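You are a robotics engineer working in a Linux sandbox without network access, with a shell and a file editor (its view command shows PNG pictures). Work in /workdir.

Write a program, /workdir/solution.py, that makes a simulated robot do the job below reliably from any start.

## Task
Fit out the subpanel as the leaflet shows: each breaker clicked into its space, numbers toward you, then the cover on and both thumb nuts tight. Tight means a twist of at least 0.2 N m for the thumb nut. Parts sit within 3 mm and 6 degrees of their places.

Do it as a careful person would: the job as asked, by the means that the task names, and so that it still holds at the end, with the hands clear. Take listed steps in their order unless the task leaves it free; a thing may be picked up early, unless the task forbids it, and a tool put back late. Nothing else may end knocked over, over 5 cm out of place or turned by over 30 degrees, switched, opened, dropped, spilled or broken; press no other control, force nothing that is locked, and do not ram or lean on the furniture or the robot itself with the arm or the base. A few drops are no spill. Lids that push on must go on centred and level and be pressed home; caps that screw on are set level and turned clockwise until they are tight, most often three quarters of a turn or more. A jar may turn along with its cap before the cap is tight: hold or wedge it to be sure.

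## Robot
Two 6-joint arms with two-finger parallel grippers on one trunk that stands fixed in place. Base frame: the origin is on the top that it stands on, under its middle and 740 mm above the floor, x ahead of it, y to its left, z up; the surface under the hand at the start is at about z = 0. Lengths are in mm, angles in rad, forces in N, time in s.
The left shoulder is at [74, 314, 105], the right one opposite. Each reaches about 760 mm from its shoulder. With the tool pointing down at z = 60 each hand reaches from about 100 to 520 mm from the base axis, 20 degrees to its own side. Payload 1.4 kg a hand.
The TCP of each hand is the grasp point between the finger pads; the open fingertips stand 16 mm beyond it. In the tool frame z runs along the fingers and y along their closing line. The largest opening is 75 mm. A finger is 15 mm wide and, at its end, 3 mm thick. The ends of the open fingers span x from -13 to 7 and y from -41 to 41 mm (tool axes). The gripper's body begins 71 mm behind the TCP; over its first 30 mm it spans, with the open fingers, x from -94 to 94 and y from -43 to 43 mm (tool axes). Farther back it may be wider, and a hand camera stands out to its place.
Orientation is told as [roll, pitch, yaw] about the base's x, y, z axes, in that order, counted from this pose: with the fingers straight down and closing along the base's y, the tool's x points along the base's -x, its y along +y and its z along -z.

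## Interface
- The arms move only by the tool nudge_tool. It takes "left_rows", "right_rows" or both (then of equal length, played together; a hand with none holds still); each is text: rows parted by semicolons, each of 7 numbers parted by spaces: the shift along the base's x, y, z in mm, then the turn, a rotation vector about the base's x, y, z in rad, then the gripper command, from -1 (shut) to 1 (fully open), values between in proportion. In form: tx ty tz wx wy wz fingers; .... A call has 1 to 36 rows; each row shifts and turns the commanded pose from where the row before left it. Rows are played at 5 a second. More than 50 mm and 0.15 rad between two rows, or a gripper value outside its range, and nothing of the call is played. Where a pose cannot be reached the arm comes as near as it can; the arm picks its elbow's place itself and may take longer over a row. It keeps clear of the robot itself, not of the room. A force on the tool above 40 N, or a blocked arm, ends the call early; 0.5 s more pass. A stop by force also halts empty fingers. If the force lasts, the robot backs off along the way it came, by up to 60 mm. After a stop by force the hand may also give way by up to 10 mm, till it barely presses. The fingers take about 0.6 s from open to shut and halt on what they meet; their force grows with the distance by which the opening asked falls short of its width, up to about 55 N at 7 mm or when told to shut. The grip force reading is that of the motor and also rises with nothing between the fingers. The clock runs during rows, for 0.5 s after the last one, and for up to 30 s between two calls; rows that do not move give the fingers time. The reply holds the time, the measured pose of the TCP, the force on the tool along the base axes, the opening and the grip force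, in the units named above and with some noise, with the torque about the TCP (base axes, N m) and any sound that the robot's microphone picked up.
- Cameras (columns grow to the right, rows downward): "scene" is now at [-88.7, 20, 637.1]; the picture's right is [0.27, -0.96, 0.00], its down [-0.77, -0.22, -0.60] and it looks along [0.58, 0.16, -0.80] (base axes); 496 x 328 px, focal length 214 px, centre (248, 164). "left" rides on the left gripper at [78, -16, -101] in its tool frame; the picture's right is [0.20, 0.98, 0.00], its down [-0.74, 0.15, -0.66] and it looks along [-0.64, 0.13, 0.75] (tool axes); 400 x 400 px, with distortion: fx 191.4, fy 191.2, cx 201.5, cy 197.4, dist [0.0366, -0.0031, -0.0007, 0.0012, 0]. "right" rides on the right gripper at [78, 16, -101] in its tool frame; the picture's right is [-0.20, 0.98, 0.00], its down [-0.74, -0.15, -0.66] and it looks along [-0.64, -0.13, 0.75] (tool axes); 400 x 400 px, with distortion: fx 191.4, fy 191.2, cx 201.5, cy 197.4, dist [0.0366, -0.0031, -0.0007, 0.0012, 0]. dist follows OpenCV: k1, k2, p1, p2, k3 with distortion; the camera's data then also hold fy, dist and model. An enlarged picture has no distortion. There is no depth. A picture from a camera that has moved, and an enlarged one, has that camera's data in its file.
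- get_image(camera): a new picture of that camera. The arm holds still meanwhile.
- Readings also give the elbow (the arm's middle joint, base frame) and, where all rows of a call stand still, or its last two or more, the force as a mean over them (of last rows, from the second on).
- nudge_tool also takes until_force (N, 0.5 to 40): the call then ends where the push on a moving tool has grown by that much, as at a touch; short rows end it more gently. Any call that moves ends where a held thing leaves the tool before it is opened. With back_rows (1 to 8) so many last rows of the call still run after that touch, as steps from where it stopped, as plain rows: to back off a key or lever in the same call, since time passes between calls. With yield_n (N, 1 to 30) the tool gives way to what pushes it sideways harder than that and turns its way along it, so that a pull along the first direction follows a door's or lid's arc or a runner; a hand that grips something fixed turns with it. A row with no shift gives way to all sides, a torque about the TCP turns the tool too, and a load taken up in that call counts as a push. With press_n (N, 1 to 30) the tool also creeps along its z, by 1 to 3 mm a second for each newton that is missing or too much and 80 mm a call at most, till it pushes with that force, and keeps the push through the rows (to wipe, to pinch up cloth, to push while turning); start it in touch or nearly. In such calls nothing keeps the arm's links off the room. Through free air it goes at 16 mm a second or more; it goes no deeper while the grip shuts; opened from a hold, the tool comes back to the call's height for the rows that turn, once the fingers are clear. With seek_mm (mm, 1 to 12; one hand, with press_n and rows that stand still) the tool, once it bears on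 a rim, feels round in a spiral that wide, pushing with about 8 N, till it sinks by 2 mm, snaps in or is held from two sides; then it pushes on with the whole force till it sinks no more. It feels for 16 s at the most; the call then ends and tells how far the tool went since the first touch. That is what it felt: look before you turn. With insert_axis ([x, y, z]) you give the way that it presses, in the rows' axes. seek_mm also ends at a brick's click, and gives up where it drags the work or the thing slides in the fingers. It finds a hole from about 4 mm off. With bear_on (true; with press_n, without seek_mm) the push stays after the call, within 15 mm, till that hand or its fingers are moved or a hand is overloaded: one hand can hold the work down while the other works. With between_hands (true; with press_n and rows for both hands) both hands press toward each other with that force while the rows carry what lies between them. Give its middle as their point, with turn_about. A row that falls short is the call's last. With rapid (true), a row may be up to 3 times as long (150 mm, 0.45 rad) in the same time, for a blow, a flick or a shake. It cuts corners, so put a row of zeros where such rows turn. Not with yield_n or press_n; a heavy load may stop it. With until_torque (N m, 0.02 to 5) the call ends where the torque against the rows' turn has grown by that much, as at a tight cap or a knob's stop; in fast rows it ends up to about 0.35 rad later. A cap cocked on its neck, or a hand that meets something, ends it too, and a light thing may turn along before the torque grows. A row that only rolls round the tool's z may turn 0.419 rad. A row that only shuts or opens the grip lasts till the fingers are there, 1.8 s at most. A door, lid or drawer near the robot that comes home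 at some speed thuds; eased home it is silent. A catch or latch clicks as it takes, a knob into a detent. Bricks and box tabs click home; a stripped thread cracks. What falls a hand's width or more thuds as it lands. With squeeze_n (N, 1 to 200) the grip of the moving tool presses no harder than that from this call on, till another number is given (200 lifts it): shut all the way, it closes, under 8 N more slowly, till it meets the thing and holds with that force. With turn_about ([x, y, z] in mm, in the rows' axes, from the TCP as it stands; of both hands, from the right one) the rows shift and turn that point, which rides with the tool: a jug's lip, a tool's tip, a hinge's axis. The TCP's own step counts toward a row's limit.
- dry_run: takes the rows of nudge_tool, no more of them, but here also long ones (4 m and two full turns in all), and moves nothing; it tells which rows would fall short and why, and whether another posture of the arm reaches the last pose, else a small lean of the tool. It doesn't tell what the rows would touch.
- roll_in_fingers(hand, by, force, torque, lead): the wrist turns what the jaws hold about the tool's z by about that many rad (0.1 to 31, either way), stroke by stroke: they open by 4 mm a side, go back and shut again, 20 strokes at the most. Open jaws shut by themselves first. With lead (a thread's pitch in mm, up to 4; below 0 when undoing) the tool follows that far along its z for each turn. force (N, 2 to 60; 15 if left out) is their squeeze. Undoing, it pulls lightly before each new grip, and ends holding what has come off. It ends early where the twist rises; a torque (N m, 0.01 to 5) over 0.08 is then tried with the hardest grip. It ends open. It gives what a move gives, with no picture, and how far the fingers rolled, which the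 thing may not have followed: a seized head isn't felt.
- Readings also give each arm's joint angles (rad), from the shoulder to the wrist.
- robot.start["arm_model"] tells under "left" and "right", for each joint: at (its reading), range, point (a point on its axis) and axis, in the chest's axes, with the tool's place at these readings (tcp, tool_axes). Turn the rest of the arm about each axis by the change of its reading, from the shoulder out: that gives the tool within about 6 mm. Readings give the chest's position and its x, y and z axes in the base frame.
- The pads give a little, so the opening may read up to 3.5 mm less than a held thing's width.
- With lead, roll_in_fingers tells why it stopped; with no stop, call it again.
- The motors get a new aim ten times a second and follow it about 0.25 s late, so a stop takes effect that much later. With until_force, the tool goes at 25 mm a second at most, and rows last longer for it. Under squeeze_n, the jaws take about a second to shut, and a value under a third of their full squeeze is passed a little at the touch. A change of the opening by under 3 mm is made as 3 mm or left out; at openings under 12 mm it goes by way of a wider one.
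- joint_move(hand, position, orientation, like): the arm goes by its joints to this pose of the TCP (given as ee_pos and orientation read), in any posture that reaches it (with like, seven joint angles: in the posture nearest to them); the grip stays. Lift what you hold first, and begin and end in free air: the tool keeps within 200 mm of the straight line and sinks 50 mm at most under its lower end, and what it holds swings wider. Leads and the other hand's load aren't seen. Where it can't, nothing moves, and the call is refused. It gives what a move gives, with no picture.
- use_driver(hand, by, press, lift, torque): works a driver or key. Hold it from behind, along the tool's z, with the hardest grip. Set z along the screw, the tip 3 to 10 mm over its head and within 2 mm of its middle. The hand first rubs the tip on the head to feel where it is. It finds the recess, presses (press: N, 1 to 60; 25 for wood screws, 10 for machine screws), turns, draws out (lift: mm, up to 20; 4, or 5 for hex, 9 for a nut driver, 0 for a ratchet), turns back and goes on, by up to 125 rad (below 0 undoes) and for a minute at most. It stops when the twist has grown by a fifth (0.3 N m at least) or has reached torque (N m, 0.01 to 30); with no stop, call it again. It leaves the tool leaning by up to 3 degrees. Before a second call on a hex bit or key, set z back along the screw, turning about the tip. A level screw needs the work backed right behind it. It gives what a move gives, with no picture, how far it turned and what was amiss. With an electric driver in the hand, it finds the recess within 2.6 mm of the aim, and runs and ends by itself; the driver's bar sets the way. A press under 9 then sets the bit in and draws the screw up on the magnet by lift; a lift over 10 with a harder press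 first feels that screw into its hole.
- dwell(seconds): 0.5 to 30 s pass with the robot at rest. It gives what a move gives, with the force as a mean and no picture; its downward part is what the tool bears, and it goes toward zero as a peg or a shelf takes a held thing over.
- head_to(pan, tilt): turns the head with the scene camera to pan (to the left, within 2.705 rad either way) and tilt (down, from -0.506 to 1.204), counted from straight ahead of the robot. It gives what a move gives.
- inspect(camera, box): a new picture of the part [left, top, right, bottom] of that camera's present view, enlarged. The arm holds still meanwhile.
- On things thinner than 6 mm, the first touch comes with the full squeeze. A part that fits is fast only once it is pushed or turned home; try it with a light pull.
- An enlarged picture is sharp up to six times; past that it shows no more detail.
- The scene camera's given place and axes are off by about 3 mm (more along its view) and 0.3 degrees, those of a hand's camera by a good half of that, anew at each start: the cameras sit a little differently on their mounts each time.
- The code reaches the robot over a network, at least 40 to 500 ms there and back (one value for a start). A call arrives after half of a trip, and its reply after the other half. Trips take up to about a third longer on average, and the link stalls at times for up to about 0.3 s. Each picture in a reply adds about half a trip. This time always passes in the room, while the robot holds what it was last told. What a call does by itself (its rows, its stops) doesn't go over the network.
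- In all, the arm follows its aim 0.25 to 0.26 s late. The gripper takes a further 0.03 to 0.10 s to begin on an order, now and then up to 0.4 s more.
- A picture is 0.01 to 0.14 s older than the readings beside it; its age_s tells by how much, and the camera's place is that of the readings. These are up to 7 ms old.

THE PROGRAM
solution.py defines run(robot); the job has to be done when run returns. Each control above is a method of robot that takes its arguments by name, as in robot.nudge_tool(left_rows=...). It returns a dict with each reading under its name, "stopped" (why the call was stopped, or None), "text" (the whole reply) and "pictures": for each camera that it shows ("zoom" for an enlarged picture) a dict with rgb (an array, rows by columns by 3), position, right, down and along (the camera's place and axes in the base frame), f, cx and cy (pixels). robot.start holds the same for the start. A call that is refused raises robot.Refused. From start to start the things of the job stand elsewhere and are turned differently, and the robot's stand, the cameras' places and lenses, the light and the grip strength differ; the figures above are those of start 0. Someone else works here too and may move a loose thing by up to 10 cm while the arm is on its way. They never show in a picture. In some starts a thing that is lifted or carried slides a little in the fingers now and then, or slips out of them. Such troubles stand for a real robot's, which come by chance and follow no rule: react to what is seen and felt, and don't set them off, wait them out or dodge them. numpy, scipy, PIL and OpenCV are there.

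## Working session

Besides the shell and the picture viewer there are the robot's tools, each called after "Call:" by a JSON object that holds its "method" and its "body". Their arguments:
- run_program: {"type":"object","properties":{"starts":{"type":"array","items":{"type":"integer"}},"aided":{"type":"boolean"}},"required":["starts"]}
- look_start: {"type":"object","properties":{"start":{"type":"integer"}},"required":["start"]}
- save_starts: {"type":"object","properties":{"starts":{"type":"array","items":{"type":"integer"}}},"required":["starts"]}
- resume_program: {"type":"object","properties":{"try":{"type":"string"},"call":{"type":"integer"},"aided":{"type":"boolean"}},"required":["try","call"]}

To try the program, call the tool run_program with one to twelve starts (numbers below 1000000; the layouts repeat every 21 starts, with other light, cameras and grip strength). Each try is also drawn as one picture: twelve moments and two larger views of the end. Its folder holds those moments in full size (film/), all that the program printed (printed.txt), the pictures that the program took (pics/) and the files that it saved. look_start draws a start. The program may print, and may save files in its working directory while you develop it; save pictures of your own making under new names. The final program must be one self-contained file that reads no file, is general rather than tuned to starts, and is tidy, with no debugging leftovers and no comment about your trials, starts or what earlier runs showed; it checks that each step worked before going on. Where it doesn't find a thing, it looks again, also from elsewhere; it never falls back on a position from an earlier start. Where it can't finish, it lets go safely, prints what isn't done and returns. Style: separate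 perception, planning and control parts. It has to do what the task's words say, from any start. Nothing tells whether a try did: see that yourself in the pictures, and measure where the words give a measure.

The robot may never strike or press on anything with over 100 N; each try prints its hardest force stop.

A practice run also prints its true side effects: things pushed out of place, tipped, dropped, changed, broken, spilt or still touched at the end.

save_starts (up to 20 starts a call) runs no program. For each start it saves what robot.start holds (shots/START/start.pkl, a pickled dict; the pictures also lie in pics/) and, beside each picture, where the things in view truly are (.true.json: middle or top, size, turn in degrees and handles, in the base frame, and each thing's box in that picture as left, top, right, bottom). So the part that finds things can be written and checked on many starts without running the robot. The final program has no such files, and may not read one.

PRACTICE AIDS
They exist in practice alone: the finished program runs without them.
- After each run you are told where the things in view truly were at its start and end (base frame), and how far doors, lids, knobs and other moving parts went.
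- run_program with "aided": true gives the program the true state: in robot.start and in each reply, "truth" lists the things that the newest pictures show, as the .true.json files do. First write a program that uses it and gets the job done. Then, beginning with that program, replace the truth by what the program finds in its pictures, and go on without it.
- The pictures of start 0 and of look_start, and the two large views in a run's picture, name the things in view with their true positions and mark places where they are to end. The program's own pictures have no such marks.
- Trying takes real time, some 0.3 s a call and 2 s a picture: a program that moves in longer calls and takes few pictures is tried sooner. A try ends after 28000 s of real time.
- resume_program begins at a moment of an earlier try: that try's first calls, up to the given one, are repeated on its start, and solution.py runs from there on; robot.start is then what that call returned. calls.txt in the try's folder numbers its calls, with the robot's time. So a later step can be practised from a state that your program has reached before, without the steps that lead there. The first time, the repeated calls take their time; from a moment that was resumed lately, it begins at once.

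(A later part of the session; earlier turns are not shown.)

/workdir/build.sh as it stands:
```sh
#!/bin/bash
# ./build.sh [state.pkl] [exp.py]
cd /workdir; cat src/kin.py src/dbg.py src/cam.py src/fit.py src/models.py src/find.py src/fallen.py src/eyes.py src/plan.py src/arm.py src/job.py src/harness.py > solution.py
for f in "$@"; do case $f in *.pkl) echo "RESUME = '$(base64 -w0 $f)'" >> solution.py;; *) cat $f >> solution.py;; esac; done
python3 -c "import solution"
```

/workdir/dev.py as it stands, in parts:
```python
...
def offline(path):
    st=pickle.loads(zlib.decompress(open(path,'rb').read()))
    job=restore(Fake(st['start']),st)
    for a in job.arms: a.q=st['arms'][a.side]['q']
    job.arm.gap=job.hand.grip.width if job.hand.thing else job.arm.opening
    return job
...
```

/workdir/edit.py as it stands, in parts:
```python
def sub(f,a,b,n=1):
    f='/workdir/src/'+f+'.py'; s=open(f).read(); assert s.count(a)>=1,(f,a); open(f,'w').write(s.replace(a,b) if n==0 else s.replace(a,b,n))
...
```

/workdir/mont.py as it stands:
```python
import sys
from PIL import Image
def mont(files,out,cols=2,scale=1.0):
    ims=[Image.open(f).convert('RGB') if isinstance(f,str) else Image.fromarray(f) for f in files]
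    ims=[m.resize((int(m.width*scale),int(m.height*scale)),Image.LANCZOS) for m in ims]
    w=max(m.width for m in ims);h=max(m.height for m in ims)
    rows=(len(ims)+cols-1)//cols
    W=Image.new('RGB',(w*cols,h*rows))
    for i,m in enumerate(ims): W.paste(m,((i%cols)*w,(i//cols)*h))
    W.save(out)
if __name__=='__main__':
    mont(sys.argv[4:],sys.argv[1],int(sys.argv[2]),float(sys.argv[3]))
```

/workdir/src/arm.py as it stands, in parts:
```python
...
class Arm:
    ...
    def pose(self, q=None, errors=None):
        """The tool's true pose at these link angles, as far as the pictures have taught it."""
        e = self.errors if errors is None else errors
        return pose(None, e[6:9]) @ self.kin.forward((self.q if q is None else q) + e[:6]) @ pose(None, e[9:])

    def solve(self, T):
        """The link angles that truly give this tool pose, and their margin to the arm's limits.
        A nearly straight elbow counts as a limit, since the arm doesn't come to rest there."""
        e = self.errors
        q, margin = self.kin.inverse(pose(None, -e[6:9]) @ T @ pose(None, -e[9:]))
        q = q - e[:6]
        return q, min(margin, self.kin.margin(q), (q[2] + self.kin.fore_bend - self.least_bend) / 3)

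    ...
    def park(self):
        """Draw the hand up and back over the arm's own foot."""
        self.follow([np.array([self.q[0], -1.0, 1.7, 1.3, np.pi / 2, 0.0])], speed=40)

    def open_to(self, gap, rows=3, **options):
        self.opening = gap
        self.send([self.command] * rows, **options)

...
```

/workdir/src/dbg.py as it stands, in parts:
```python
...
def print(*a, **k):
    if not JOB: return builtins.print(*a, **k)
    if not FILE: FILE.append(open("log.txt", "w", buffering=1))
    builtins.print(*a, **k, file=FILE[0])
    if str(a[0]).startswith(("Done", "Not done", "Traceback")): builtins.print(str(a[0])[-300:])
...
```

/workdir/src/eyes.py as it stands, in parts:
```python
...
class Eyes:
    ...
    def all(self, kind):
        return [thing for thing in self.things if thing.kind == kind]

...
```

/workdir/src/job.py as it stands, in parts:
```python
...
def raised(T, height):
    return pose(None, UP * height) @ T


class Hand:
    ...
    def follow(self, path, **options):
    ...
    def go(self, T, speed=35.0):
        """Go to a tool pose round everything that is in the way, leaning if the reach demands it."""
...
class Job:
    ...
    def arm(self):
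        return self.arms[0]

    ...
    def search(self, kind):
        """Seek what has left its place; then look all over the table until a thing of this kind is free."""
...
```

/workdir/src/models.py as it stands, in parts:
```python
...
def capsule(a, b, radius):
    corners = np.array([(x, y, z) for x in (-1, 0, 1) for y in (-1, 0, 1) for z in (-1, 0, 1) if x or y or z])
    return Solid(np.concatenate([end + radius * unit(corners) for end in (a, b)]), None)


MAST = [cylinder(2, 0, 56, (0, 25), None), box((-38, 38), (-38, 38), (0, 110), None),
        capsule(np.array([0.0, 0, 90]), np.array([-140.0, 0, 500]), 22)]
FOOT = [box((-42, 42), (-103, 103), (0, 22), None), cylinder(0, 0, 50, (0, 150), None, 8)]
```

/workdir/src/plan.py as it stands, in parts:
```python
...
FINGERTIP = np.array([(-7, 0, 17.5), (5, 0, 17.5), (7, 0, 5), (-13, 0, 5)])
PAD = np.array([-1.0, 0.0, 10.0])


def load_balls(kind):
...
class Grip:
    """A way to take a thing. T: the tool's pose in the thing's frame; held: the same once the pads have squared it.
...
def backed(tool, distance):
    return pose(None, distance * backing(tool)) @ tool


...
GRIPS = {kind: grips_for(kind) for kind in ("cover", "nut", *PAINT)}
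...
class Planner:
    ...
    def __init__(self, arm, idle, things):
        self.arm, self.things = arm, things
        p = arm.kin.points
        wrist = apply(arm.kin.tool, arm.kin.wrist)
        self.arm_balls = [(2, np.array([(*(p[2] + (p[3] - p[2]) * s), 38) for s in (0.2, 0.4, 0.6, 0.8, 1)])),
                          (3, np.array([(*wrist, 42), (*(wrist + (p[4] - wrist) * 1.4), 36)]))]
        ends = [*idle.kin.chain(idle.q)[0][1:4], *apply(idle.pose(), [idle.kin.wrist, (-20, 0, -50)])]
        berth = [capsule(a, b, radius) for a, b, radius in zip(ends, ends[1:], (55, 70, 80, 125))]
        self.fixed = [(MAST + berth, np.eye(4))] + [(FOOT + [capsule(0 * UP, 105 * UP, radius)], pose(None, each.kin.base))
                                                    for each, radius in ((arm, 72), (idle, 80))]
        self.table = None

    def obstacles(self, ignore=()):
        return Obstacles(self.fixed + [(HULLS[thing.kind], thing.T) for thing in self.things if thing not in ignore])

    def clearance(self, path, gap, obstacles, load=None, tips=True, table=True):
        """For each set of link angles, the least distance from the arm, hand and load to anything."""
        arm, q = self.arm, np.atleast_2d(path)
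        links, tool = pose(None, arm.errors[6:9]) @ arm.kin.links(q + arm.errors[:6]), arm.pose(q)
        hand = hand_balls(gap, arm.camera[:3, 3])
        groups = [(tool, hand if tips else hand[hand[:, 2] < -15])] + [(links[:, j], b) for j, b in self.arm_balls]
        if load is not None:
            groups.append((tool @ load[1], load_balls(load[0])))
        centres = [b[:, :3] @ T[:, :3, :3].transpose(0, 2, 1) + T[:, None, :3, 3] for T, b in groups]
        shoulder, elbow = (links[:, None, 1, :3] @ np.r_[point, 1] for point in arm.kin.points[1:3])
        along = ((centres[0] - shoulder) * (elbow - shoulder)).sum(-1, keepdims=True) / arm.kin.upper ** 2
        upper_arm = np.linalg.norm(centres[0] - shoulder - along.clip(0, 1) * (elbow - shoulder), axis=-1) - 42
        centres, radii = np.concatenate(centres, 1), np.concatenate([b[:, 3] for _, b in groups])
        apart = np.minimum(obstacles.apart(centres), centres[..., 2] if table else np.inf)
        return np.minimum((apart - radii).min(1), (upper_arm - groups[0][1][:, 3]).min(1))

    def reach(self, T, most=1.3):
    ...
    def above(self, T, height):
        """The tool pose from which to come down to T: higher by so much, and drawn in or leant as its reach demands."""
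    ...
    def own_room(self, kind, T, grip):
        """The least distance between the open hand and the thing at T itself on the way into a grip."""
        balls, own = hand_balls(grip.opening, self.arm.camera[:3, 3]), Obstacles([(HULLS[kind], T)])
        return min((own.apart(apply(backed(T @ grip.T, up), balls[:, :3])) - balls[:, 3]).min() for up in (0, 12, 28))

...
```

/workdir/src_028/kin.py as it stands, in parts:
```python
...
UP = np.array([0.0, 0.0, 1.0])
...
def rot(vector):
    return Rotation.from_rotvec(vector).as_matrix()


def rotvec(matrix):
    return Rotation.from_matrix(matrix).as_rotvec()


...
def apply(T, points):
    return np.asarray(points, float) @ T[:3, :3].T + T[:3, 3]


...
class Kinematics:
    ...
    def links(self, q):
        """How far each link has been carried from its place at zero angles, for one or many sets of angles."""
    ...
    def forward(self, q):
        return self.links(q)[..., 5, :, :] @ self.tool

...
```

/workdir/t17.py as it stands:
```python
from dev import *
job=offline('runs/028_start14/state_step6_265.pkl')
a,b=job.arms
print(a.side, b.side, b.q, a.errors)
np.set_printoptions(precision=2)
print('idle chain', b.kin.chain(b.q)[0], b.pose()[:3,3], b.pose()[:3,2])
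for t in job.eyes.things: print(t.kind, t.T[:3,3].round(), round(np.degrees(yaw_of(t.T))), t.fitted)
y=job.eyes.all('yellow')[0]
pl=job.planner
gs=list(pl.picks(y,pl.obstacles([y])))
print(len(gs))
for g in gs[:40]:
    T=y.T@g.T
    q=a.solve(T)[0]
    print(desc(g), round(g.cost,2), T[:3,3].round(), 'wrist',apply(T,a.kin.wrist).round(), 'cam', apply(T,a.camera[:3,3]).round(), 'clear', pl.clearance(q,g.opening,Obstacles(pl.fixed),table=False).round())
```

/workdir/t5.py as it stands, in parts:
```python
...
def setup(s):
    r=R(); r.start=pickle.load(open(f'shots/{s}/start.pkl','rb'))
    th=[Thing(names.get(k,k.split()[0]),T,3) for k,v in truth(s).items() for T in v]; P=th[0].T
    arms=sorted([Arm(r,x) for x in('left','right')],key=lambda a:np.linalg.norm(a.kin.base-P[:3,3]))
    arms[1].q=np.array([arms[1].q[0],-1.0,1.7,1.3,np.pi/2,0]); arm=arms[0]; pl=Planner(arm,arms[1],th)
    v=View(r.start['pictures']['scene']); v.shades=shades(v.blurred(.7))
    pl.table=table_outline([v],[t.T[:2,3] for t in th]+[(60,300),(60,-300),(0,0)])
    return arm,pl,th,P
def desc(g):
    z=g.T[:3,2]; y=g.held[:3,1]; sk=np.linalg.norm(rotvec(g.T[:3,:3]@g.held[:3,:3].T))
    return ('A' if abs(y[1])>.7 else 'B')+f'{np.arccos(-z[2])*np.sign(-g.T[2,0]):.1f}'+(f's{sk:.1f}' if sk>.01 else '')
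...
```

```bash
cd /workdir && cat > exp.py <<'E'
def EXPERIMENT(job):
    a,b=job.arms; pl=job.planner; robot=job.eyes.robot
    y=job.eyes.all('yellow')[0]
    a.least_bend=0.03
    a.open_to(66,1)
    g0=Grip(0,1.0,47,44); g1=Grip(np.pi,1.0,47,44)
    turn=0 if a.solve(y.T@g0.T)[1]>a.solve(y.T@g1.T)[1] else np.pi
    T=y.T@Grip(turn,1.0,47,44).T
    job.hand.go(pose(None,(50,-40,60))@T)
    def dry(T,gap):
        last=a.kin.forward(a.command); q,m=a.solve(T); N=a.kin.forward(q)
        step=np.r_[N[:3,3]-last[:3,3],rotvec(N[:3,:3]@last[:3,:3].T),2*gap/75-1]
        r=robot.dry_run(**{a.side+'_rows':" ".join("%.5f"%v for v in step)})
        return '%.2f '%m+r['text'][:150].replace('\n',' ')
    for J1 in (None,1.2,-0.7):
        if J1 is not None: b.follow([np.r_[J1,b.q[1:]]],speed=30)
        print('J1',J1,b.q)
        for lean in (0.8,1.0,1.2):
            for skew in (0,-.2,.2,-.35,.35):
                T=y.T@Grip(turn,lean,47,44,skew=skew).T
                if a.solve(T)[1]>0:
                    print('A',lean,skew,dry(T,66),'|',dry(T,50)[:100],'|up',dry(raised(T,55),66)[:100])
        if J1 is None:
            T=y.T@Grip(turn,1.0,47,44).T
            for dx in (0,10,20,30):
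              for dz in (0,30,60,100,140):
                print('shift',dx,dz,dry(pose(None,(dx,0,dz))@T,66))
E
./build.sh runs/028_start14/state_step6_265.pkl exp.py
```

```text
(no output)
```

Call:
{"method": "resume_program", "body": {"try": "028_start14", "call": 265}}

```text
start 14: the program ran to its end; ended at 480 s after 132 calls; force stops 0; side effects: none; picture: runs/031_start14/film.png
truly, at the start (base frame, mm): kitchen subpanel middle [345.0, -168.0, 45.0], turned -97.0 degrees; panel cover middle [482.0, 184.0, 11.0], turned -80.0 degrees; green double breaker middle [253.0, -450.0, 36.0], turned -115.0 degrees; red breaker middle [163.0, -3.0, 36.0], turned -95.0 degrees; blue breaker middle [249.0, -590.0, 36.0], turned -115.0 degrees; white breaker middle [247.0, 148.0, 36.0], turned -55.0 degrees; red breaker middle [255.0, -376.0, 36.0], turned -102.0 degrees; yellow breaker middle [170.0, 287.0, 36.0], turned -56.0 degrees; blue breaker middle [232.0, 225.0, 36.0], turned -88.0 degrees; thumb nut middle [503.0, -296.0, 8.0], turned -112.0 degrees; thumb nut middle [358.0, -408.0, 8.0], turned -79.0 degrees; subpanel leaflet middle [658.0, -355.0, 133.0], turned -98.0 degrees
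truly, at the end (base frame, mm): kitchen subpanel middle [345.0, -168.0, 45.0], turned -97.0 degrees; panel cover middle [482.0, 184.0, 11.0], turned -80.0 degrees; green double breaker middle [355.0, -93.0, 62.0], turned -97.0 degrees; blue breaker middle [328.0, -503.0, 12.0], turned 89.0 degrees; yellow breaker middle [170.0, 287.0, 36.0], turned -56.0 degrees; thumb nut middle [358.0, -408.0, 8.0], turned -79.0 degrees
```

```bash
cd /workdir && cut -c1-330 runs/031_start14/log.txt
```

```text
J1 None [ 0.  -1.   1.7  1.3  1.6 -0. ]
A 0.8 0 0.09 right hand would fall short: row 1 (row 1: the arm would meet the other arm; short by 8.0 mm and 0.017 rad; no clear posture reaches the last pose fro | 0.09 right hand would fall short: row 1 (row 1: the arm would meet the other arm; short by 8.0 mm an |up -0.49 right hand would fall short: row 1 (row 1: the arm wo
A 0.8 -0.2 0.20 right hand would fall short: row 1 (row 1: the arm would meet the other arm; short by 14.0 mm and 0.052 rad; no clear posture reaches the last pose fr | 0.20 right hand would fall short: row 1 (row 1: the arm would meet the other arm; short by 14.0 mm a |up 0.08 right hand would fall short: row 1 (row 1: the arm 
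A 0.8 -0.35 0.24 right hand would fall short: row 1 (row 1: the arm would meet the other arm; short by 18.0 mm and 0.087 rad; no clear posture reaches the last pose fr | 0.24 right hand would fall short: row 1 (row 1: the arm would meet the other arm; short by 18.0 mm a |up 0.15 right hand would fall short: row 1 (row 1: the arm
A 1.0 0 0.26 every row is in reach | 0.26 every row is in reach |up 0.19 every row is in reach
A 1.0 -0.2 0.33 right hand would fall short: row 1 (row 1: the arm would meet the other arm; short by 10.0 mm and 0.017 rad; no clear posture reaches the last pose fr | 0.33 right hand would fall short: row 1 (row 1: the arm would meet the other arm; short by 10.0 mm a |up 0.28 right hand would fall short: row 1 (row 1: the arm 
A 1.0 0.2 0.11 every row is in reach | 0.11 every row is in reach |up -0.33 every row is in reach
A 1.0 -0.35 0.37 right hand would fall short: row 1 (row 1: the arm would meet the other arm; short by 16.0 mm and 0.07 rad; no clear posture reaches the last pose fro | 0.37 right hand would fall short: row 1 (row 1: the arm would meet the other arm; short by 16.0 mm a |up 0.32 right hand would fall short: row 1 (row 1: the arm
A 1.2 0 0.35 every row is in reach | 0.35 every row is in reach |up 0.31 every row is in reach
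A 1.2 -0.2 0.42 right hand would fall short: row 1 (row 1: the arm would meet the other arm; short by 5.0 mm and 0.017 rad; no clear posture reaches the last pose fro | 0.42 right hand would fall short: row 1 (row 1: the arm would meet the other arm; short by 5.0 mm an |up 0.38 right hand would fall short: row 1 (row 1: the arm 
A 1.2 0.2 0.25 every row is in reach | 0.25 every row is in reach |up 0.19 every row is in reach
A 1.2 -0.35 0.45 right hand would fall short: row 1 (row 1: the arm would meet the other arm; short by 12.0 mm and 0.052 rad; no clear posture reaches the last pose fr | 0.45 right hand would fall short: row 1 (row 1: the arm would meet the other arm; short by 12.0 mm a |up 0.42 right hand would fall short: row 1 (row 1: the arm
A 1.2 0.35 0.01 every row is in reach | 0.01 every row is in reach |up -0.50 every row is in reach
shift 0 0 0.26 every row is in reach
shift 0 30 0.23 right hand would fall short: row 1 (row 1: the arm would meet the other arm; short by 8.0 mm and 0.0 rad; no clear posture reaches the last pose from 
shift 0 60 0.18 every row is in reach
shift 0 100 0.07 every row is in reach
shift 0 140 -0.53 every row is in reach
shift 10 0 0.25 every row is in reach
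shift 10 30 0.21 every row is in reach
shift 10 60 0.16 every row is in reach
shift 10 100 -0.01 every row is in reach
shift 10 140 -0.66 every row is in reach
shift 20 0 0.23 every row is in reach
shift 20 30 0.19 every row is in reach
shift 20 60 0.14 every row is in reach
shift 20 100 -0.14 every row is in reach
shift 20 140 -0.79 every row is in reach
shift 30 0 0.21 every row is in reach
shift 30 30 0.17 every row is in reach
shift 30 60 0.11 every row is in reach
shift 30 100 -0.28 every row is in reach
shift 30 140 -0.92 every row is in reach
J1 1.2 [ 1.2 -1.   1.7  1.3  1.6 -0. ]
A 0.8 0 0.09 every row is in reach | 0.09 every row is in reach |up -0.49 every row is in reach
A 0.8 -0.2 0.20 right hand would fall short: row 1 (row 1: the arm would meet the other arm; short by 5.0 mm and 0.017 rad; no clear posture reaches the last pose fro | 0.20 right hand would fall short: row 1 (row 1: the arm would meet the other arm; short by 5.0 mm an |up 0.08 every row is in reach
A 0.8 -0.35 0.24 right hand would fall short: row 1 (row 1: the arm would meet the other arm; short by 11.0 mm and 0.052 rad; no clear posture reaches the last pose fr | 0.24 right hand would fall short: row 1 (row 1: the arm would meet the other arm; short by 11.0 mm a |up 0.15 right hand would fall short: row 1 (row 1: the arm
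A 1.0 0 0.26 every row is in reach | 0.26 every row is in reach |up 0.19 every row is in reach
A 1.0 -0.2 0.33 every row is in reach | 0.33 every row is in reach |up 0.28 every row is in reach
A 1.0 0.2 0.11 every row is in reach | 0.11 every row is in reach |up -0.33 every row is in reach
A 1.0 -0.35 0.37 right hand would fall short: row 1 (row 1: the arm would meet the other arm; short by 6.0 mm and 0.017 rad; no clear posture reaches the last pose fro | 0.37 right hand would fall short: row 1 (row 1: the arm would meet the other arm; short by 6.0 mm an |up 0.32 every row is in reach
A 1.2 0 0.35 every row is in reach | 0.35 every row is in reach |up 0.31 every row is in reach
A 1.2 -0.2 0.42 every row is in reach | 0.42 every row is in reach |up 0.38 every row is in reach
A 1.2 0.2 0.25 every row is in reach | 0.25 every row is in reach |up 0.19 every row is in reach
A 1.2 -0.35 0.45 every row is in reach | 0.45 every row is in reach |up 0.42 every row is in reach
A 1.2 0.35 0.01 every row is in reach | 0.01 every row is in reach |up -0.50 every row is in reach
J1 -0.7 [-0.6 -1.   1.7  1.3  1.6  0. ]
A 0.8 0 0.09 every row is in reach | 0.09 every row is in reach |up -0.49 every row is in reach
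A 0.8 -0.2 0.20 right hand would fall short: row 1 (row 1: the arm would meet the other arm; short by 4.0 mm and 0.017 rad; no clear posture reaches the last pose fro | 0.20 right hand would fall short: row 1 (row 1: the arm would meet the other arm; short by 4.0 mm an |up 0.08 every row is in reach
A 0.8 -0.35 0.24 right hand would fall short: row 1 (row 1: the arm would meet the other arm; short by 8.0 mm and 0.035 rad; no clear posture reaches the last pose fro | 0.24 right hand would fall short: row 1 (row 1: the arm would meet the other arm; short by 8.0 mm an |up 0.15 every row is in reach
A 1.0 0 0.26 every row is in reach | 0.26 every row is in reach |up 0.19 every row is in reach
A 1.0 -0.2 0.33 every row is in reach | 0.33 every row is in reach |up 0.28 every row is in reach
A 1.0 0.2 0.11 every row is in reach | 0.11 every row is in reach |up -0.33 every row is in reach
A 1.0 -0.35 0.37 right hand would fall short: row 1 (row 1: the arm would meet the other arm; short by 5.0 mm and 0.017 rad; no clear posture reaches the last pose fro | 0.37 right hand would fall short: row 1 (row 1: the arm would meet the other arm; short by 5.0 mm an |up 0.32 every row is in reach
A 1.2 0 0.35 every row is in reach | 0.35 every row is in reach |up 0.31 every row is in reach
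A 1.2 -0.2 0.42 every row is in reach | 0.42 every row is in reach |up 0.38 every row is in reach
A 1.2 0.2 0.25 every row is in reach | 0.25 every row is in reach |up 0.19 every row is in reach
A 1.2 -0.35 0.45 every row is in reach | 0.45 every row is in reach |up 0.42 every row is in reach
A 1.2 0.35 0.01 every row is in reach | 0.01 every row is in reach |up -0.50 every row is in reach
```

```bash
cd /workdir && cat > t19.py <<'E'
from dev import *
import re
from scipy.optimize import least_squares
job=offline('runs/028_start14/state_step6_265.pkl')
a,b=job.arms; a.least_bend=.03
y=job.eyes.all('yellow')[0]
g0=Grip(0,1.0,47,44); g1=Grip(np.pi,1.0,47,44)
turn=0 if a.solve(y.T@g0.T)[1]>a.solve(y.T@g1.T)[1] else np.pi
D=[]
for l in open('runs/031_start14/log.txt'):
    w=l.split()
    if w[0]=='J1': J1={'None':0,'1.2':1.2,'-0.7':-.6}[w[1]]; continue
    if w[0]=='A': T=y.T@Grip(turn,float(w[1]),47,44,skew=float(w[2])).T
    elif w[0]=='shift': T=pose(None,(float(w[1]),0,float(w[2])))@y.T@Grip(turn,1.0,47,44).T
    else: continue
    first=l.split('|')[0]; m=re.search(r'short by ([\d.]+)',first)
    D.append((J1,a.kin.forward(a.solve(T)[0]),float(m.group(1)) if m else 0))
    if w[0]=='A' and 'in reach' in l.split('|')[2]: D.append((J1,a.kin.forward(a.solve(raised(T,55))[0]),0))
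def pen(p,J1,T):
    px,z0,sx,sz,R=p
    s=b.kin.base+rot(UP*J1)@[sx,0,sz]
    P=apply(T,[(px,0,z) for z in np.linspace(z0,-150,40)])
    return R-np.linalg.norm(P-s,axis=1).min()
def res(p): return [ (pen(p,J,T)-v) if v>0 else max(pen(p,J,T)-2,0) for J,T,v in D]
np.set_printoptions(precision=1,suppress=True)
for p0 in ([0,0,20,105,100],[-44,-60,20,105,120],[-20,-30,20,105,100]):
    r=least_squares(res,p0); print(r.x, np.abs(r.fun).max(), r.cost)
print([(round(pen(r.x,J,T)),v) for J,T,v in D])
E
python3 t19.py
```

```text
[ -5.9 -21.3   6.2  99.5 112.9] 6.113132361442581 142.68554713394326
[ -5.9 -21.3   6.2  99.5 112.9] 6.113200402667346 142.68554715225488
[ -5.9 -21.3   6.2  99.5 112.9] 6.11313841305612 142.68554710015374
[(7, 8.0), (10, 14.0), (12, 18.0), (3, 0), (-3, 0), (7, 10.0), (0, 0), (-2, 0), (10, 16.0), (0, 0), (-4, 0), (4, 5.0), (-4, 0), (-7, 0), (7, 12.0), (-6, 0), (-4, 0), (3, 0), (3, 8.0), (-5, 0), (-25, 0), (-45, 0), (-7, 0), (-7, 0), (-14, 0), (-33, 0), (-50, 0), (-16, 0), (-16, 0), (-23, 0), (-39, 0), (-55, 0), (-26, 0), (-26, 0), (-33, 0), (-46, 0), (-61, 0), (2, 0), (-2, 0), (5, 5.0), (-3, 0), (7, 11.0), (-1, 0), (-7, 0), (2, 0), (-4, 0), (-4, 0), (-7, 0), (5, 6.0), (-2, 0), (-5, 0), (-8, 0), (-1, 0), (-5, 0), (-8, 0), (-11, 0), (2, 0), (-2, 0), (-10, 0), (-9, 0), (6, 0), (2, 0), (9, 4.0), (1, 0), (12, 8.0), (3, 0), (3, 0), (-3, 0), (6, 0), (0, 0), (0, 0), (-3, 0), (9, 5.0), (3, 0), (-1, 0), (-4, 0), (4, 0), (0, 0), (-4, 0), (-7, 0), (7, 0), (3, 0), (-6, 0), (-4, 0)]
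```

```bash
cd /workdir && cat >> t19.py <<'E'
def pen(p,J1,T):
    px,z0,sx,sz,R,y0,y1,w=p
    s=b.kin.base+np.array([[sx,yy,sz] for yy in np.linspace(y0,y1,15)])@rot(UP*J1).T
    P=apply(T,[(px,yy,z) for z in np.linspace(z0,-150,60) for yy in (-w,0,w)])
    return R-np.linalg.norm(P[:,None]-s,axis=2).min()
def res(p): return [ (pen(p,J,T)-v) if v>0 else max(pen(p,J,T)-3,0) for J,T,v in D]
for p0 in ([0,0,20,105,100,-30,30,5],[-44,-60,20,105,120,-30,30,20],[-20,-30,20,105,100,-10,10,10],[-20,-30,40,90,60,-30,30,30]):
    r=least_squares(res,p0); print(r.x, np.abs(r.fun).max(), r.cost)
print([(round(pen(r.x,J,T)),v) for J,T,v in D])
E
python3 t19.py | tail -5
```

```text
[-15.8 -17.1  19.4 113.6  64.7 -15.  -15.  -43.7] 0.7378389338961995 1.0993088472195
[ -8.5 -16.7  19.9 104.7  46.3 -50.7  47.3  64.9] 3.1755442421299804 12.683166570074903
[-15.4 -17.5  19.4 113.4  65.6 -14.9 -14.9  42.8] 0.7294060918113061 1.1105803338044904
[-21.  -15.1  13.7 112.6  40.5 -52.7  45.   74.3] 2.79785850949105 10.623435210513348
[(5, 8.0), (14, 14.0), (20, 18.0), (1, 0), (-5, 0), (10, 10.0), (-9, 0), (-10, 0), (16, 16.0), (-3, 0), (-5, 0), (5, 5.0), (-14, 0), (-15, 0), (11, 12.0), (-24, 0), (-22, 0), (1, 0), (8, 8.0), (-8, 0), (-43, 0), (-72, 0), (-7, 0), (-2, 0), (-15, 0), (-47, 0), (-73, 0), (-16, 0), (-12, 0), (-23, 0), (-50, 0), (-74, 0), (-26, 0), (-22, 0), (-32, 0), (-53, 0), (-76, 0), (-3, 0), (-14, 0), (5, 5.0), (-5, 0), (11, 11.0), (-8, 0), (-13, 0), (0, 0), (-7, 0), (-16, 0), (-19, 0), (6, 6.0), (-3, 0), (-13, 0), (-15, 0), (-6, 0), (-9, 0), (-21, 0), (-23, 0), (0, 0), (-4, 0), (-22, 0), (-21, 0), (-9, 0), (-16, 0), (3, 4.0), (-6, 0), (11, 8.0), (-1, 0), (-15, 0), (-20, 0), (-2, 0), (-9, 0), (-29, 0), (-33, 0), (6, 5.0), (-3, 0), (-22, 0), (-23, 0), (-8, 0), (-11, 0), (-36, 0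), (-36, 0), (1, 0), (-3, 0), (-46, 0), (-48, 0)]
```

```bash
cd /workdir && cat edit.py && python3 - <<'E'
from edit import *
sub('plan','''        self.fixed = [(MAST + berth, np.eye(4))] + [(FOOT + [capsule(0 * UP, 105 * UP, radius)], pose(None, each.kin.base))
                                                    for each, radius in ((arm, 72), (idle, 80))]
''','''        self.fixed = [(MAST + berth, np.eye(4))] + [(FOOT + [capsule(0 * UP, 105 * UP, radius)], pose(None, each.kin.base))
                                                    for each, radius in ((arm, 72), (idle, 58))]
        self.idle_shoulder = apply(idle.kin.links(idle.q)[0], idle.kin.points[1] + [(0, y, 9) for y in (-15, 15)])
''')
sub('plan','''        return np.minimum((apart - radii).min(1), (upper_arm - groups[0][1][:, 3]).min(1))
''','''        widest = arm.kin.forward(q)[:, :3] @ WIDEST.T
        other_arm = np.linalg.norm(widest[..., None] - self.idle_shoulder.T[:, None], axis=1) - 63
        return np.min([(apart - radii).min(1), (upper_arm - groups[0][1][:, 3]).min(1), other_arm.min((1, 2))], 0)
''')
sub('plan','''PAD = np.array([-1.0, 0.0, 10.0])
''','''PAD = np.array([-1.0, 0.0, 10.0])
WIDEST = np.array([(-15.5, y, z, 1) for y in (-43, 43) for z in (-17, -45, -75)])
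''')
E
python3 t17.py | tail -22
```

```text
def sub(f,a,b,n=1):
    f='/workdir/src/'+f+'.py'; s=open(f).read(); assert s.count(a)>=1,(f,a); open(f,'w').write(s.replace(a,b) if n==0 else s.replace(a,b,n))
def between(f,a,b,new):
    f='/workdir/src/'+f+'.py'; s=open(f).read(); i=s.index(a); j=s.index(b,i) if b else len(s); open(f,'w').write(s[:i]+new+s[j:])
right left [ 0.  -1.   1.7  1.3  1.6 -0. ] [-0.   0.   0.   0.   0.   0.   2.1 -6.7 -0.4  1.  -0.8 -1.4]
idle chain [[  60.    299.9    64.  ]
 [  80.    299.44  104.9 ]
 [-144.31  303.81  244.19]
 [ -33.45  301.73  470.76]
 [  50.27  300.06  475.6 ]
 [  65.77  299.85  424.94]] [166.31 298.81 330.12] [ 0.91 -0.01 -0.42]
panel [ 345. -173.    0.] -97 False
leaflet [ 659. -357.    0.] -98 False
cover [484. 183.   0.] -80 False
red [ 349. -136.   26.] -97 True
blue [ 346. -161.   26.] -97 True
yellow [167. 292.   0.] -56 False
nut [ 354. -419.    0.] -21 False
nut [ 505. -297.    0.] 12 False
green [354. -98.  26.] -97 True
white [ 343. -186.   26.] -97 True
blue [ 308. -483.   12.] -62 False
red [ 340. -211.   26.] -97 True
0
```

```bash
cd /workdir && cat >> t17.py <<'E'
ob=pl.obstacles([y])
for g in GRIPS['yellow']:
    T=y.T@g.T
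    q,m=a.solve(T)
    if m>0.05 and desc(g)[0]=='A':
        w=[(np.linalg.norm((a.kin.forward(a.solve(backed(T,u))[0])[:3]@WIDEST.T)[...,None]-pl.idle_shoulder.T[:,None],axis=0)-63).min() for u in (0,15,30,45)]
        print(desc(g), round(m,2), np.round(w), pl.clearance(q,g.opening,ob,tips=False).round(), pl.clearance(q,g.opening,ob,tips=False,table=False).round(), pl.above(T,55) is not None, round(pl.own_room('yellow',y.T,g),1))
E
python3 t17.py | tail -n +21
```

```text
A0.9 0.09 [-4. -8. -9. -5.] [-22.] [-22.] True 2.1
A1.0 0.16 [-1. -6. -7. -3.] [-11.] [-11.] True 1.9
A1.0 0.19 [ 0. -4. -5. -3.] [-5.] [-5.] True 1.8
A1.1 0.22 [ 2. -3. -4. -2.] [0.] [0.] True 1.7
A1.1 0.24 [ 3. -2. -3. -1.] [3.] [3.] True 1.6
A1.2 0.26 [ 4. -1. -2. -0.] [4.] [4.] True 1.5
A1.2 0.28 [ 6.  1. -1.  0.] [-3.] [6.] True 1.3
A1.3 0.3 [ 7.  2. -0.  1.] [-10.] [7.] True 1.2
A0.8s0.2 0.09 [-12. -17. -17. -13.] [-41.] [-41.] True 2.2
A0.9s0.2 0.17 [-11. -16. -16. -12.] [-31.] [-31.] True 2.1
A1.0s0.2 0.23 [ -9. -14. -15. -11.] [-20.] [-20.] True 1.9
A1.0s0.2 0.26 [ -7. -13. -14. -10.] [-13.] [-13.] True 1.8
A1.0s0.2 0.06 [9. 5. 4. 6.] [4.] [4.] True 1.8
A1.1s0.2 0.28 [ -6. -12. -13. -10.] [-8.] [-8.] True 1.7
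A1.1s0.2 0.09 [10.  6.  5.  7.] [6.] [6.] True 1.7
A1.1s0.2 0.31 [ -5. -11. -12.  -9.] [-5.] [-5.] True 1.6
A1.1s0.2 0.12 [12.  7.  6.  8.] [4.] [4.] True 1.6
A1.2s0.2 0.32 [ -4. -10. -11.  -9.] [-4.] [-4.] True 1.5
A1.2s0.2 0.15 [13.  9.  7.  9.] [2.] [2.] True 1.5
A0.8s0.4 0.14 [-16. -21. -21. -16.] [-49.] [-49.] True 2.2
A1.2s0.2 0.34 [ -3.  -9. -11.  -9.] [-3.] [-3.] True 1.3
A1.2s0.2 0.18 [15. 10.  8.  9.] [-3.] [1.] True 1.3
A1.3s0.2 0.36 [ -1.  -7. -10.  -8.] [-10.] [-1.] True 1.2
A1.3s0.2 0.2 [16. 11.  9. 10.] [-10.] [0.] True 1.2
A0.9s0.4 0.21 [-15. -20. -20. -16.] [-38.] [-38.] True 2.1
A1.0s0.4 0.27 [-13. -19. -20. -15.] [-27.] [-27.] True 1.9
A1.0s0.3 0.29 [-12. -18. -19. -15.] [-21.] [-21.] True 1.8
A1.1s0.3 0.32 [-11. -17. -19. -15.] [-16.] [-16.] True 1.7
A1.1s0.3 0.34 [-10. -16. -18. -15.] [-10.] [-10.] True 1.6
A1.2s0.3 0.36 [ -9. -16. -18. -15.] [-9.] [-9.] True 1.5
A1.2s0.4 0.37 [ -8. -15. -17. -15.] [-8.] [-8.] True 1.3
A1.3s0.3 0.39 [ -7. -14. -17. -14.] [-10.] [-7.] True 1.2
```

```bash
cd /workdir && cat >> t19.py <<'E'
print(a.kin.signs,b.kin.signs)
D=[(-J,T,v) for J,T,v in D]
for p0 in ([0,0,20,105,100,-30,30,5],[-44,-60,20,105,120,-30,30,20],[-20,-30,20,105,100,-10,10,10],[-20,-30,40,90,60,-30,30,30],[-15,-17,19,113,65,-15,15,43]):
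    r=least_squares(res,p0); print(r.x, np.abs(r.fun).max(), r.cost)
E
python3 t19.py | tail -6
```

```text
[1. 1.] [-1. -1.]
[ -5.5 -16.5  39.6 102.8  54.8 -15.3  15.1  36.1] 1.4940774035025584 4.255423600826767
[ -5.5 -16.5  39.6 102.8  54.8 -15.3  15.1  36.1] 1.4940831580013665 4.255423600628308
[ -5.5 -16.5  39.6 102.8  54.8 -15.3  15.1  36.1] 1.4940782960547025 4.255423600776288
[ -5.5 -16.5  39.6 102.8  54.8 -15.3  15.1 -36.1] 1.4940776211430062 4.255423600820629
[ -5.5 -16.5  39.6 102.8  54.8 -15.3  15.1  36.1] 1.4940833049044286 4.255423600624359
```

```bash
cd /workdir && python3 - <<'E'
from edit import *
sub('plan','''idle.kin.points[1] + [(0, y, 9) for y in (-15, 15)])''','''idle.kin.points[1] + [(20, y, 0) for y in (-15, 15)])''')
sub('plan','''axis=1) - 63''','''axis=1) - 55''')
sub('plan','''WIDEST = np.array([(-15.5, y, z, 1) for y in (-43, 43) for z in (-17, -45, -75)])''','''WIDEST = np.array([(-5.5, y, z, 1) for y in (-36, 36) for z in (-17, -35, -55, -75)])''')
sub('plan','''((arm, 72), (idle, 58))''','''((arm, 72), (idle, 64))''')
sub('arm','''        """Draw the hand up and back over the arm's own foot."""
        self.follow([np.array([self.q[0], -1.0, 1.7, 1.3, np.pi / 2, 0.0])], speed=40)''','''        """Draw the hand up and back over the arm's own foot, and turn it outward."""
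        self.follow([np.array([turn, -1.0, 1.7, 1.3, np.pi / 2, 0.0]) for turn in (self.q[0], -1.1)], speed=40)''')
E
sed -i 's/arms\[1\].q=np.array(\[arms\[1\].q\[0\],/arms[1].q=np.array([-1.1,/' t5.py
sed -i 's/^a,b=job.arms$/a,b=job.arms; b.q[0]=-1.1; tb=job.planner.table; job.planner=Planner(a,b,job.eyes.things); job.planner.table=tb/' t17.py
python3 t17.py | tail -n +20 | head -30; (python3 t5.py 0 1 2 3 4 5 6 7 8 9 > /tmp/a.txt &  python3 t5.py 10 11 12 13 14 15 17 18 19 > /tmp/b.txt; wait; cat /tmp/a.txt /tmp/b.txt)
```

```text
15
A0.9 0.99 [171. 285.  62.] wrist [227. 202. 202.] cam [229. 171.  67.] clear [16.]
A1.0 1.09 [171. 285.  61.] wrist [235. 190. 190.] cam [229. 171.  53.] clear [16.]
A1.0 1.15 [172. 284.  60.] wrist [239. 184. 182.] cam [229. 171.  45.] clear [16.]
A1.1 1.2 [172. 284.  60.] wrist [242. 179. 175.] cam [229. 171.  38.] clear [16.]
A1.1 1.25 [172. 284.  59.] wrist [246. 174. 168.] cam [228. 172.  31.] clear [16.]
A0.9s0.2 1.59 [170. 284.  62.] wrist [208. 192. 202.] cam [204. 161.  67.] clear [7.]
A1.0s0.2 1.69 [170. 284.  61.] wrist [213. 179. 190.] cam [204. 160.  53.] clear [8.]
A1.0s0.2 1.75 [170. 283.  60.] wrist [216. 171. 182.] cam [204. 161.  45.] clear [8.]
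A1.1s0.2 1.8 [170. 283.  60.] wrist [218. 166. 175.] cam [203. 162.  38.] clear [8.]
A1.1s0.2 1.8 [173. 285.  60.] wrist [263. 196. 175.] cam [251. 186.  38.] clear [20.]
A1.1s0.2 1.85 [170. 283.  59.] wrist [221. 160. 168.] cam [203. 163.  31.] clear [8.]
A1.1s0.2 1.85 [173. 285.  59.] wrist [268. 192. 168.] cam [250. 187.  31.] clear [20.]
A1.0s0.3 2.2 [169. 283.  60.] wrist [198. 165. 182.] cam [184. 157.  45.] clear [5.]
A1.1s0.3 2.25 [169. 283.  60.] wrist [199. 159. 175.] cam [183. 157.  38.] clear [5.]
A1.1s0.3 2.3 [169. 283.  59.] wrist [200. 154. 168.] cam [183. 159.  31.] clear [5.]
A0.9 0.09 [18. 15. 15. 18.] [18.] [18.] True 2.1
A1.0 0.16 [21. 18. 17. 20.] [23.] [23.] True 1.9
A1.0 0.19 [22. 19. 18. 20.] [24.] [24.] True 1.8
A1.1 0.22 [23. 20. 19. 21.] [19.] [26.] True 1.7
A1.1 0.24 [25. 21. 20. 22.] [12.] [28.] True 1.6
A1.2 0.26 [26. 22. 21. 22.] [4.] [29.] True 1.5
A1.2 0.28 [27. 23. 22. 23.] [-3.] [31.] True 1.3
A1.3 0.3 [28. 24. 22. 23.] [-10.] [32.] True 1.2
A0.8s0.2 0.09 [ 8.  5.  6. 10.] [-0.] [-0.] True 2.2
A0.9s0.2 0.17 [11.  8.  8. 11.] [7.] [7.] True 2.1
A1.0s0.2 0.23 [13. 10. 10. 12.] [11.] [11.] True 1.9
A1.0s0.2 0.26 [15. 11. 11. 13.] [13.] [13.] True 1.8
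A1.0s0.2 0.06 [29. 26. 25. 27.] [26.] [32.] True 1.8
A1.1s0.2 0.28 [16. 12. 12. 14.] [14.] [14.] True 1.7
0 4s gre A0.2|red A0.2|blu A-0.4 A0.2|whi A0.2|red A0.4|yel B1.0 A0.2|blu A0.5 A0.2|cov drag230/0.8 A0.4|nut A0.2|nut A0.2
1 5s gre A0.2|red A0.1|blu A0.9 A-0.0|whi B0.6 A0.2|red A0.2|yel A1.0 A0.2|blu B0.6 A0.2|cov drag210/1.0 A0.7 A0.2|nut A0.2|nut A0.2
2 5s gre A0.2 A0.2|red A-0.0|blu A0.2|whi A0.4|red A0.2|yel B1.0 A0.2|blu A1.0 A0.2|cov drag230/0.7 A0.6 A0.4|nut A0.2|nut A0.2
3 4s gre A-0.1|red A0.2|blu B1.0 A0.2|whi A0.3|red A0.2|yel A1.1 A0.2|blu A0.4|cov drag230/0.8 A0.6 A0.2|nut A0.2|nut B0.5 A0.2
4 5s gre A0.2|red A0.2|blu A0.3 A0.2|whi A0.3|red B0.9 A0.2|yel ! ???|blu B0.9 A0.2|cov drag230/0.9 drag230/0.6 A0.4|nut A0.2|nut A0.2
5 4s gre A0.2|red A0.2|blu A0.2 A0.2|whi A-0.1|red A0.2|yel B0.9 A0.2|blu A0.4|cov drag230/0.7 A0.5 A0.2|nut A0.2|nut B0.4
6 5s gre A0.3 A0.2|red A-0.1|blu A0.1|whi A0.2|red A0.4|yel B1.1s0.7 A0.2|blu A0.7 A0.2|cov drag230/0.8 drag230/0.3 A0.4|nut A0.2|nut A0.2
7 5s gre A0.2 A0.2|red A0.2|blu A0.2|whi A0.4|red A0.3|yel A0.9 A0.2|blu A1.0 A0.2|cov drag230/0.8 A0.6 A0.2|nut B0.2|nut A0.2
8 4s gre A0.2|red A0.2|blu A0.2|whi A0.5 A0.2|red A0.2|yel A0.9 A0.2|blu A0.9 A0.2|cov drag230/0.9 A0.7 A0.2|nut B0.2|nut A0.2
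9 5s gre A0.2 A0.2|red A0.2|blu A0.2 A-0.0|whi B0.5 A0.2|red A0.3|yel A1.0 A0.2|blu A0.8 A0.2|cov drag230/0.9 A0.7 A0.2|nut A0.2|nut A0.2
10 5s gre A0.2 A-0.0|red A0.2|blu B-0.0 A-0.0|whi A0.2|red A0.2|yel B0.9 A0.2|blu A0.7 A0.2|cov drag150/0.5 A0.5 A0.4|nut B0.2|nut A0.2
11 5s gre A0.2|red A0.2|blu B0.1 A-0.0|whi A0.6 A0.2|red A0.2|yel A0.8 A0.2|blu A1.0 A0.2|cov drag230/0.9 A0.7 A0.2|nut A0.2|nut A0.2
12 5s gre B-0.0 A0.2|red A0.2|blu A0.2|whi A0.4|red A0.2|yel A1.0 A0.2|blu A0.7 A0.2|cov drag230/0.5 A0.5 A0.2|nut A-0.1|nut A0.2
13 4s gre A0.2|red A0.2 A0.2|blu B0.3 A0.1|whi A0.2|red A0.4|yel A0.5 A0.2|blu A0.7 A0.2|cov drag230/0.8 A0.4|nut A0.2|nut A0.2
14 5s gre A0.2|red A0.2|blu A-0.1|whi A0.3|red A0.2|yel A0.9 A0.2|blu A0.6 A0.2|cov drag130/0.5 A0.6 A0.4|nut A0.2|nut A0.2
15 7s gre A0.2|red A0.2|blu A0.2|whi A0.2|red A0.3|yel A0.8 A0.2|blu A0.8 A0.2|cov drag130/0.7 drag70/0.3 A0.7 A0.3|nut A0.2|nut A0.2
17 1s gre A0.3|red A0.2|blu A0.2|whi A0.2|red A0.2|yel A0.2|blu B1.1s0.2 A0.2|cov A-0.0|nut B0.3|nut B-0.3 A0.2
18 7s gre A0.3 A-0.1|red A0.2|blu A0.4 A0.2|whi A0.5 A0.2|red A0.2|yel B1.0 A0.2|blu A0.6 A0.2|cov drag230/0.6 drag230/0.5 A0.7 A0.2|nut A0.2|nut A0.3
19 5s gre A0.2|red A0.2|blu A0.2|whi A0.2|red B0.6 A0.2|yel blu:A0.9 B1.1s0.7 A0.3|blu A0.2|cov drag230/0.9 drag230/0.5 A0.4|nut A0.2|nut A0.2
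```

```bash
cd /workdir
./build.sh
```

```text
(no output)
```

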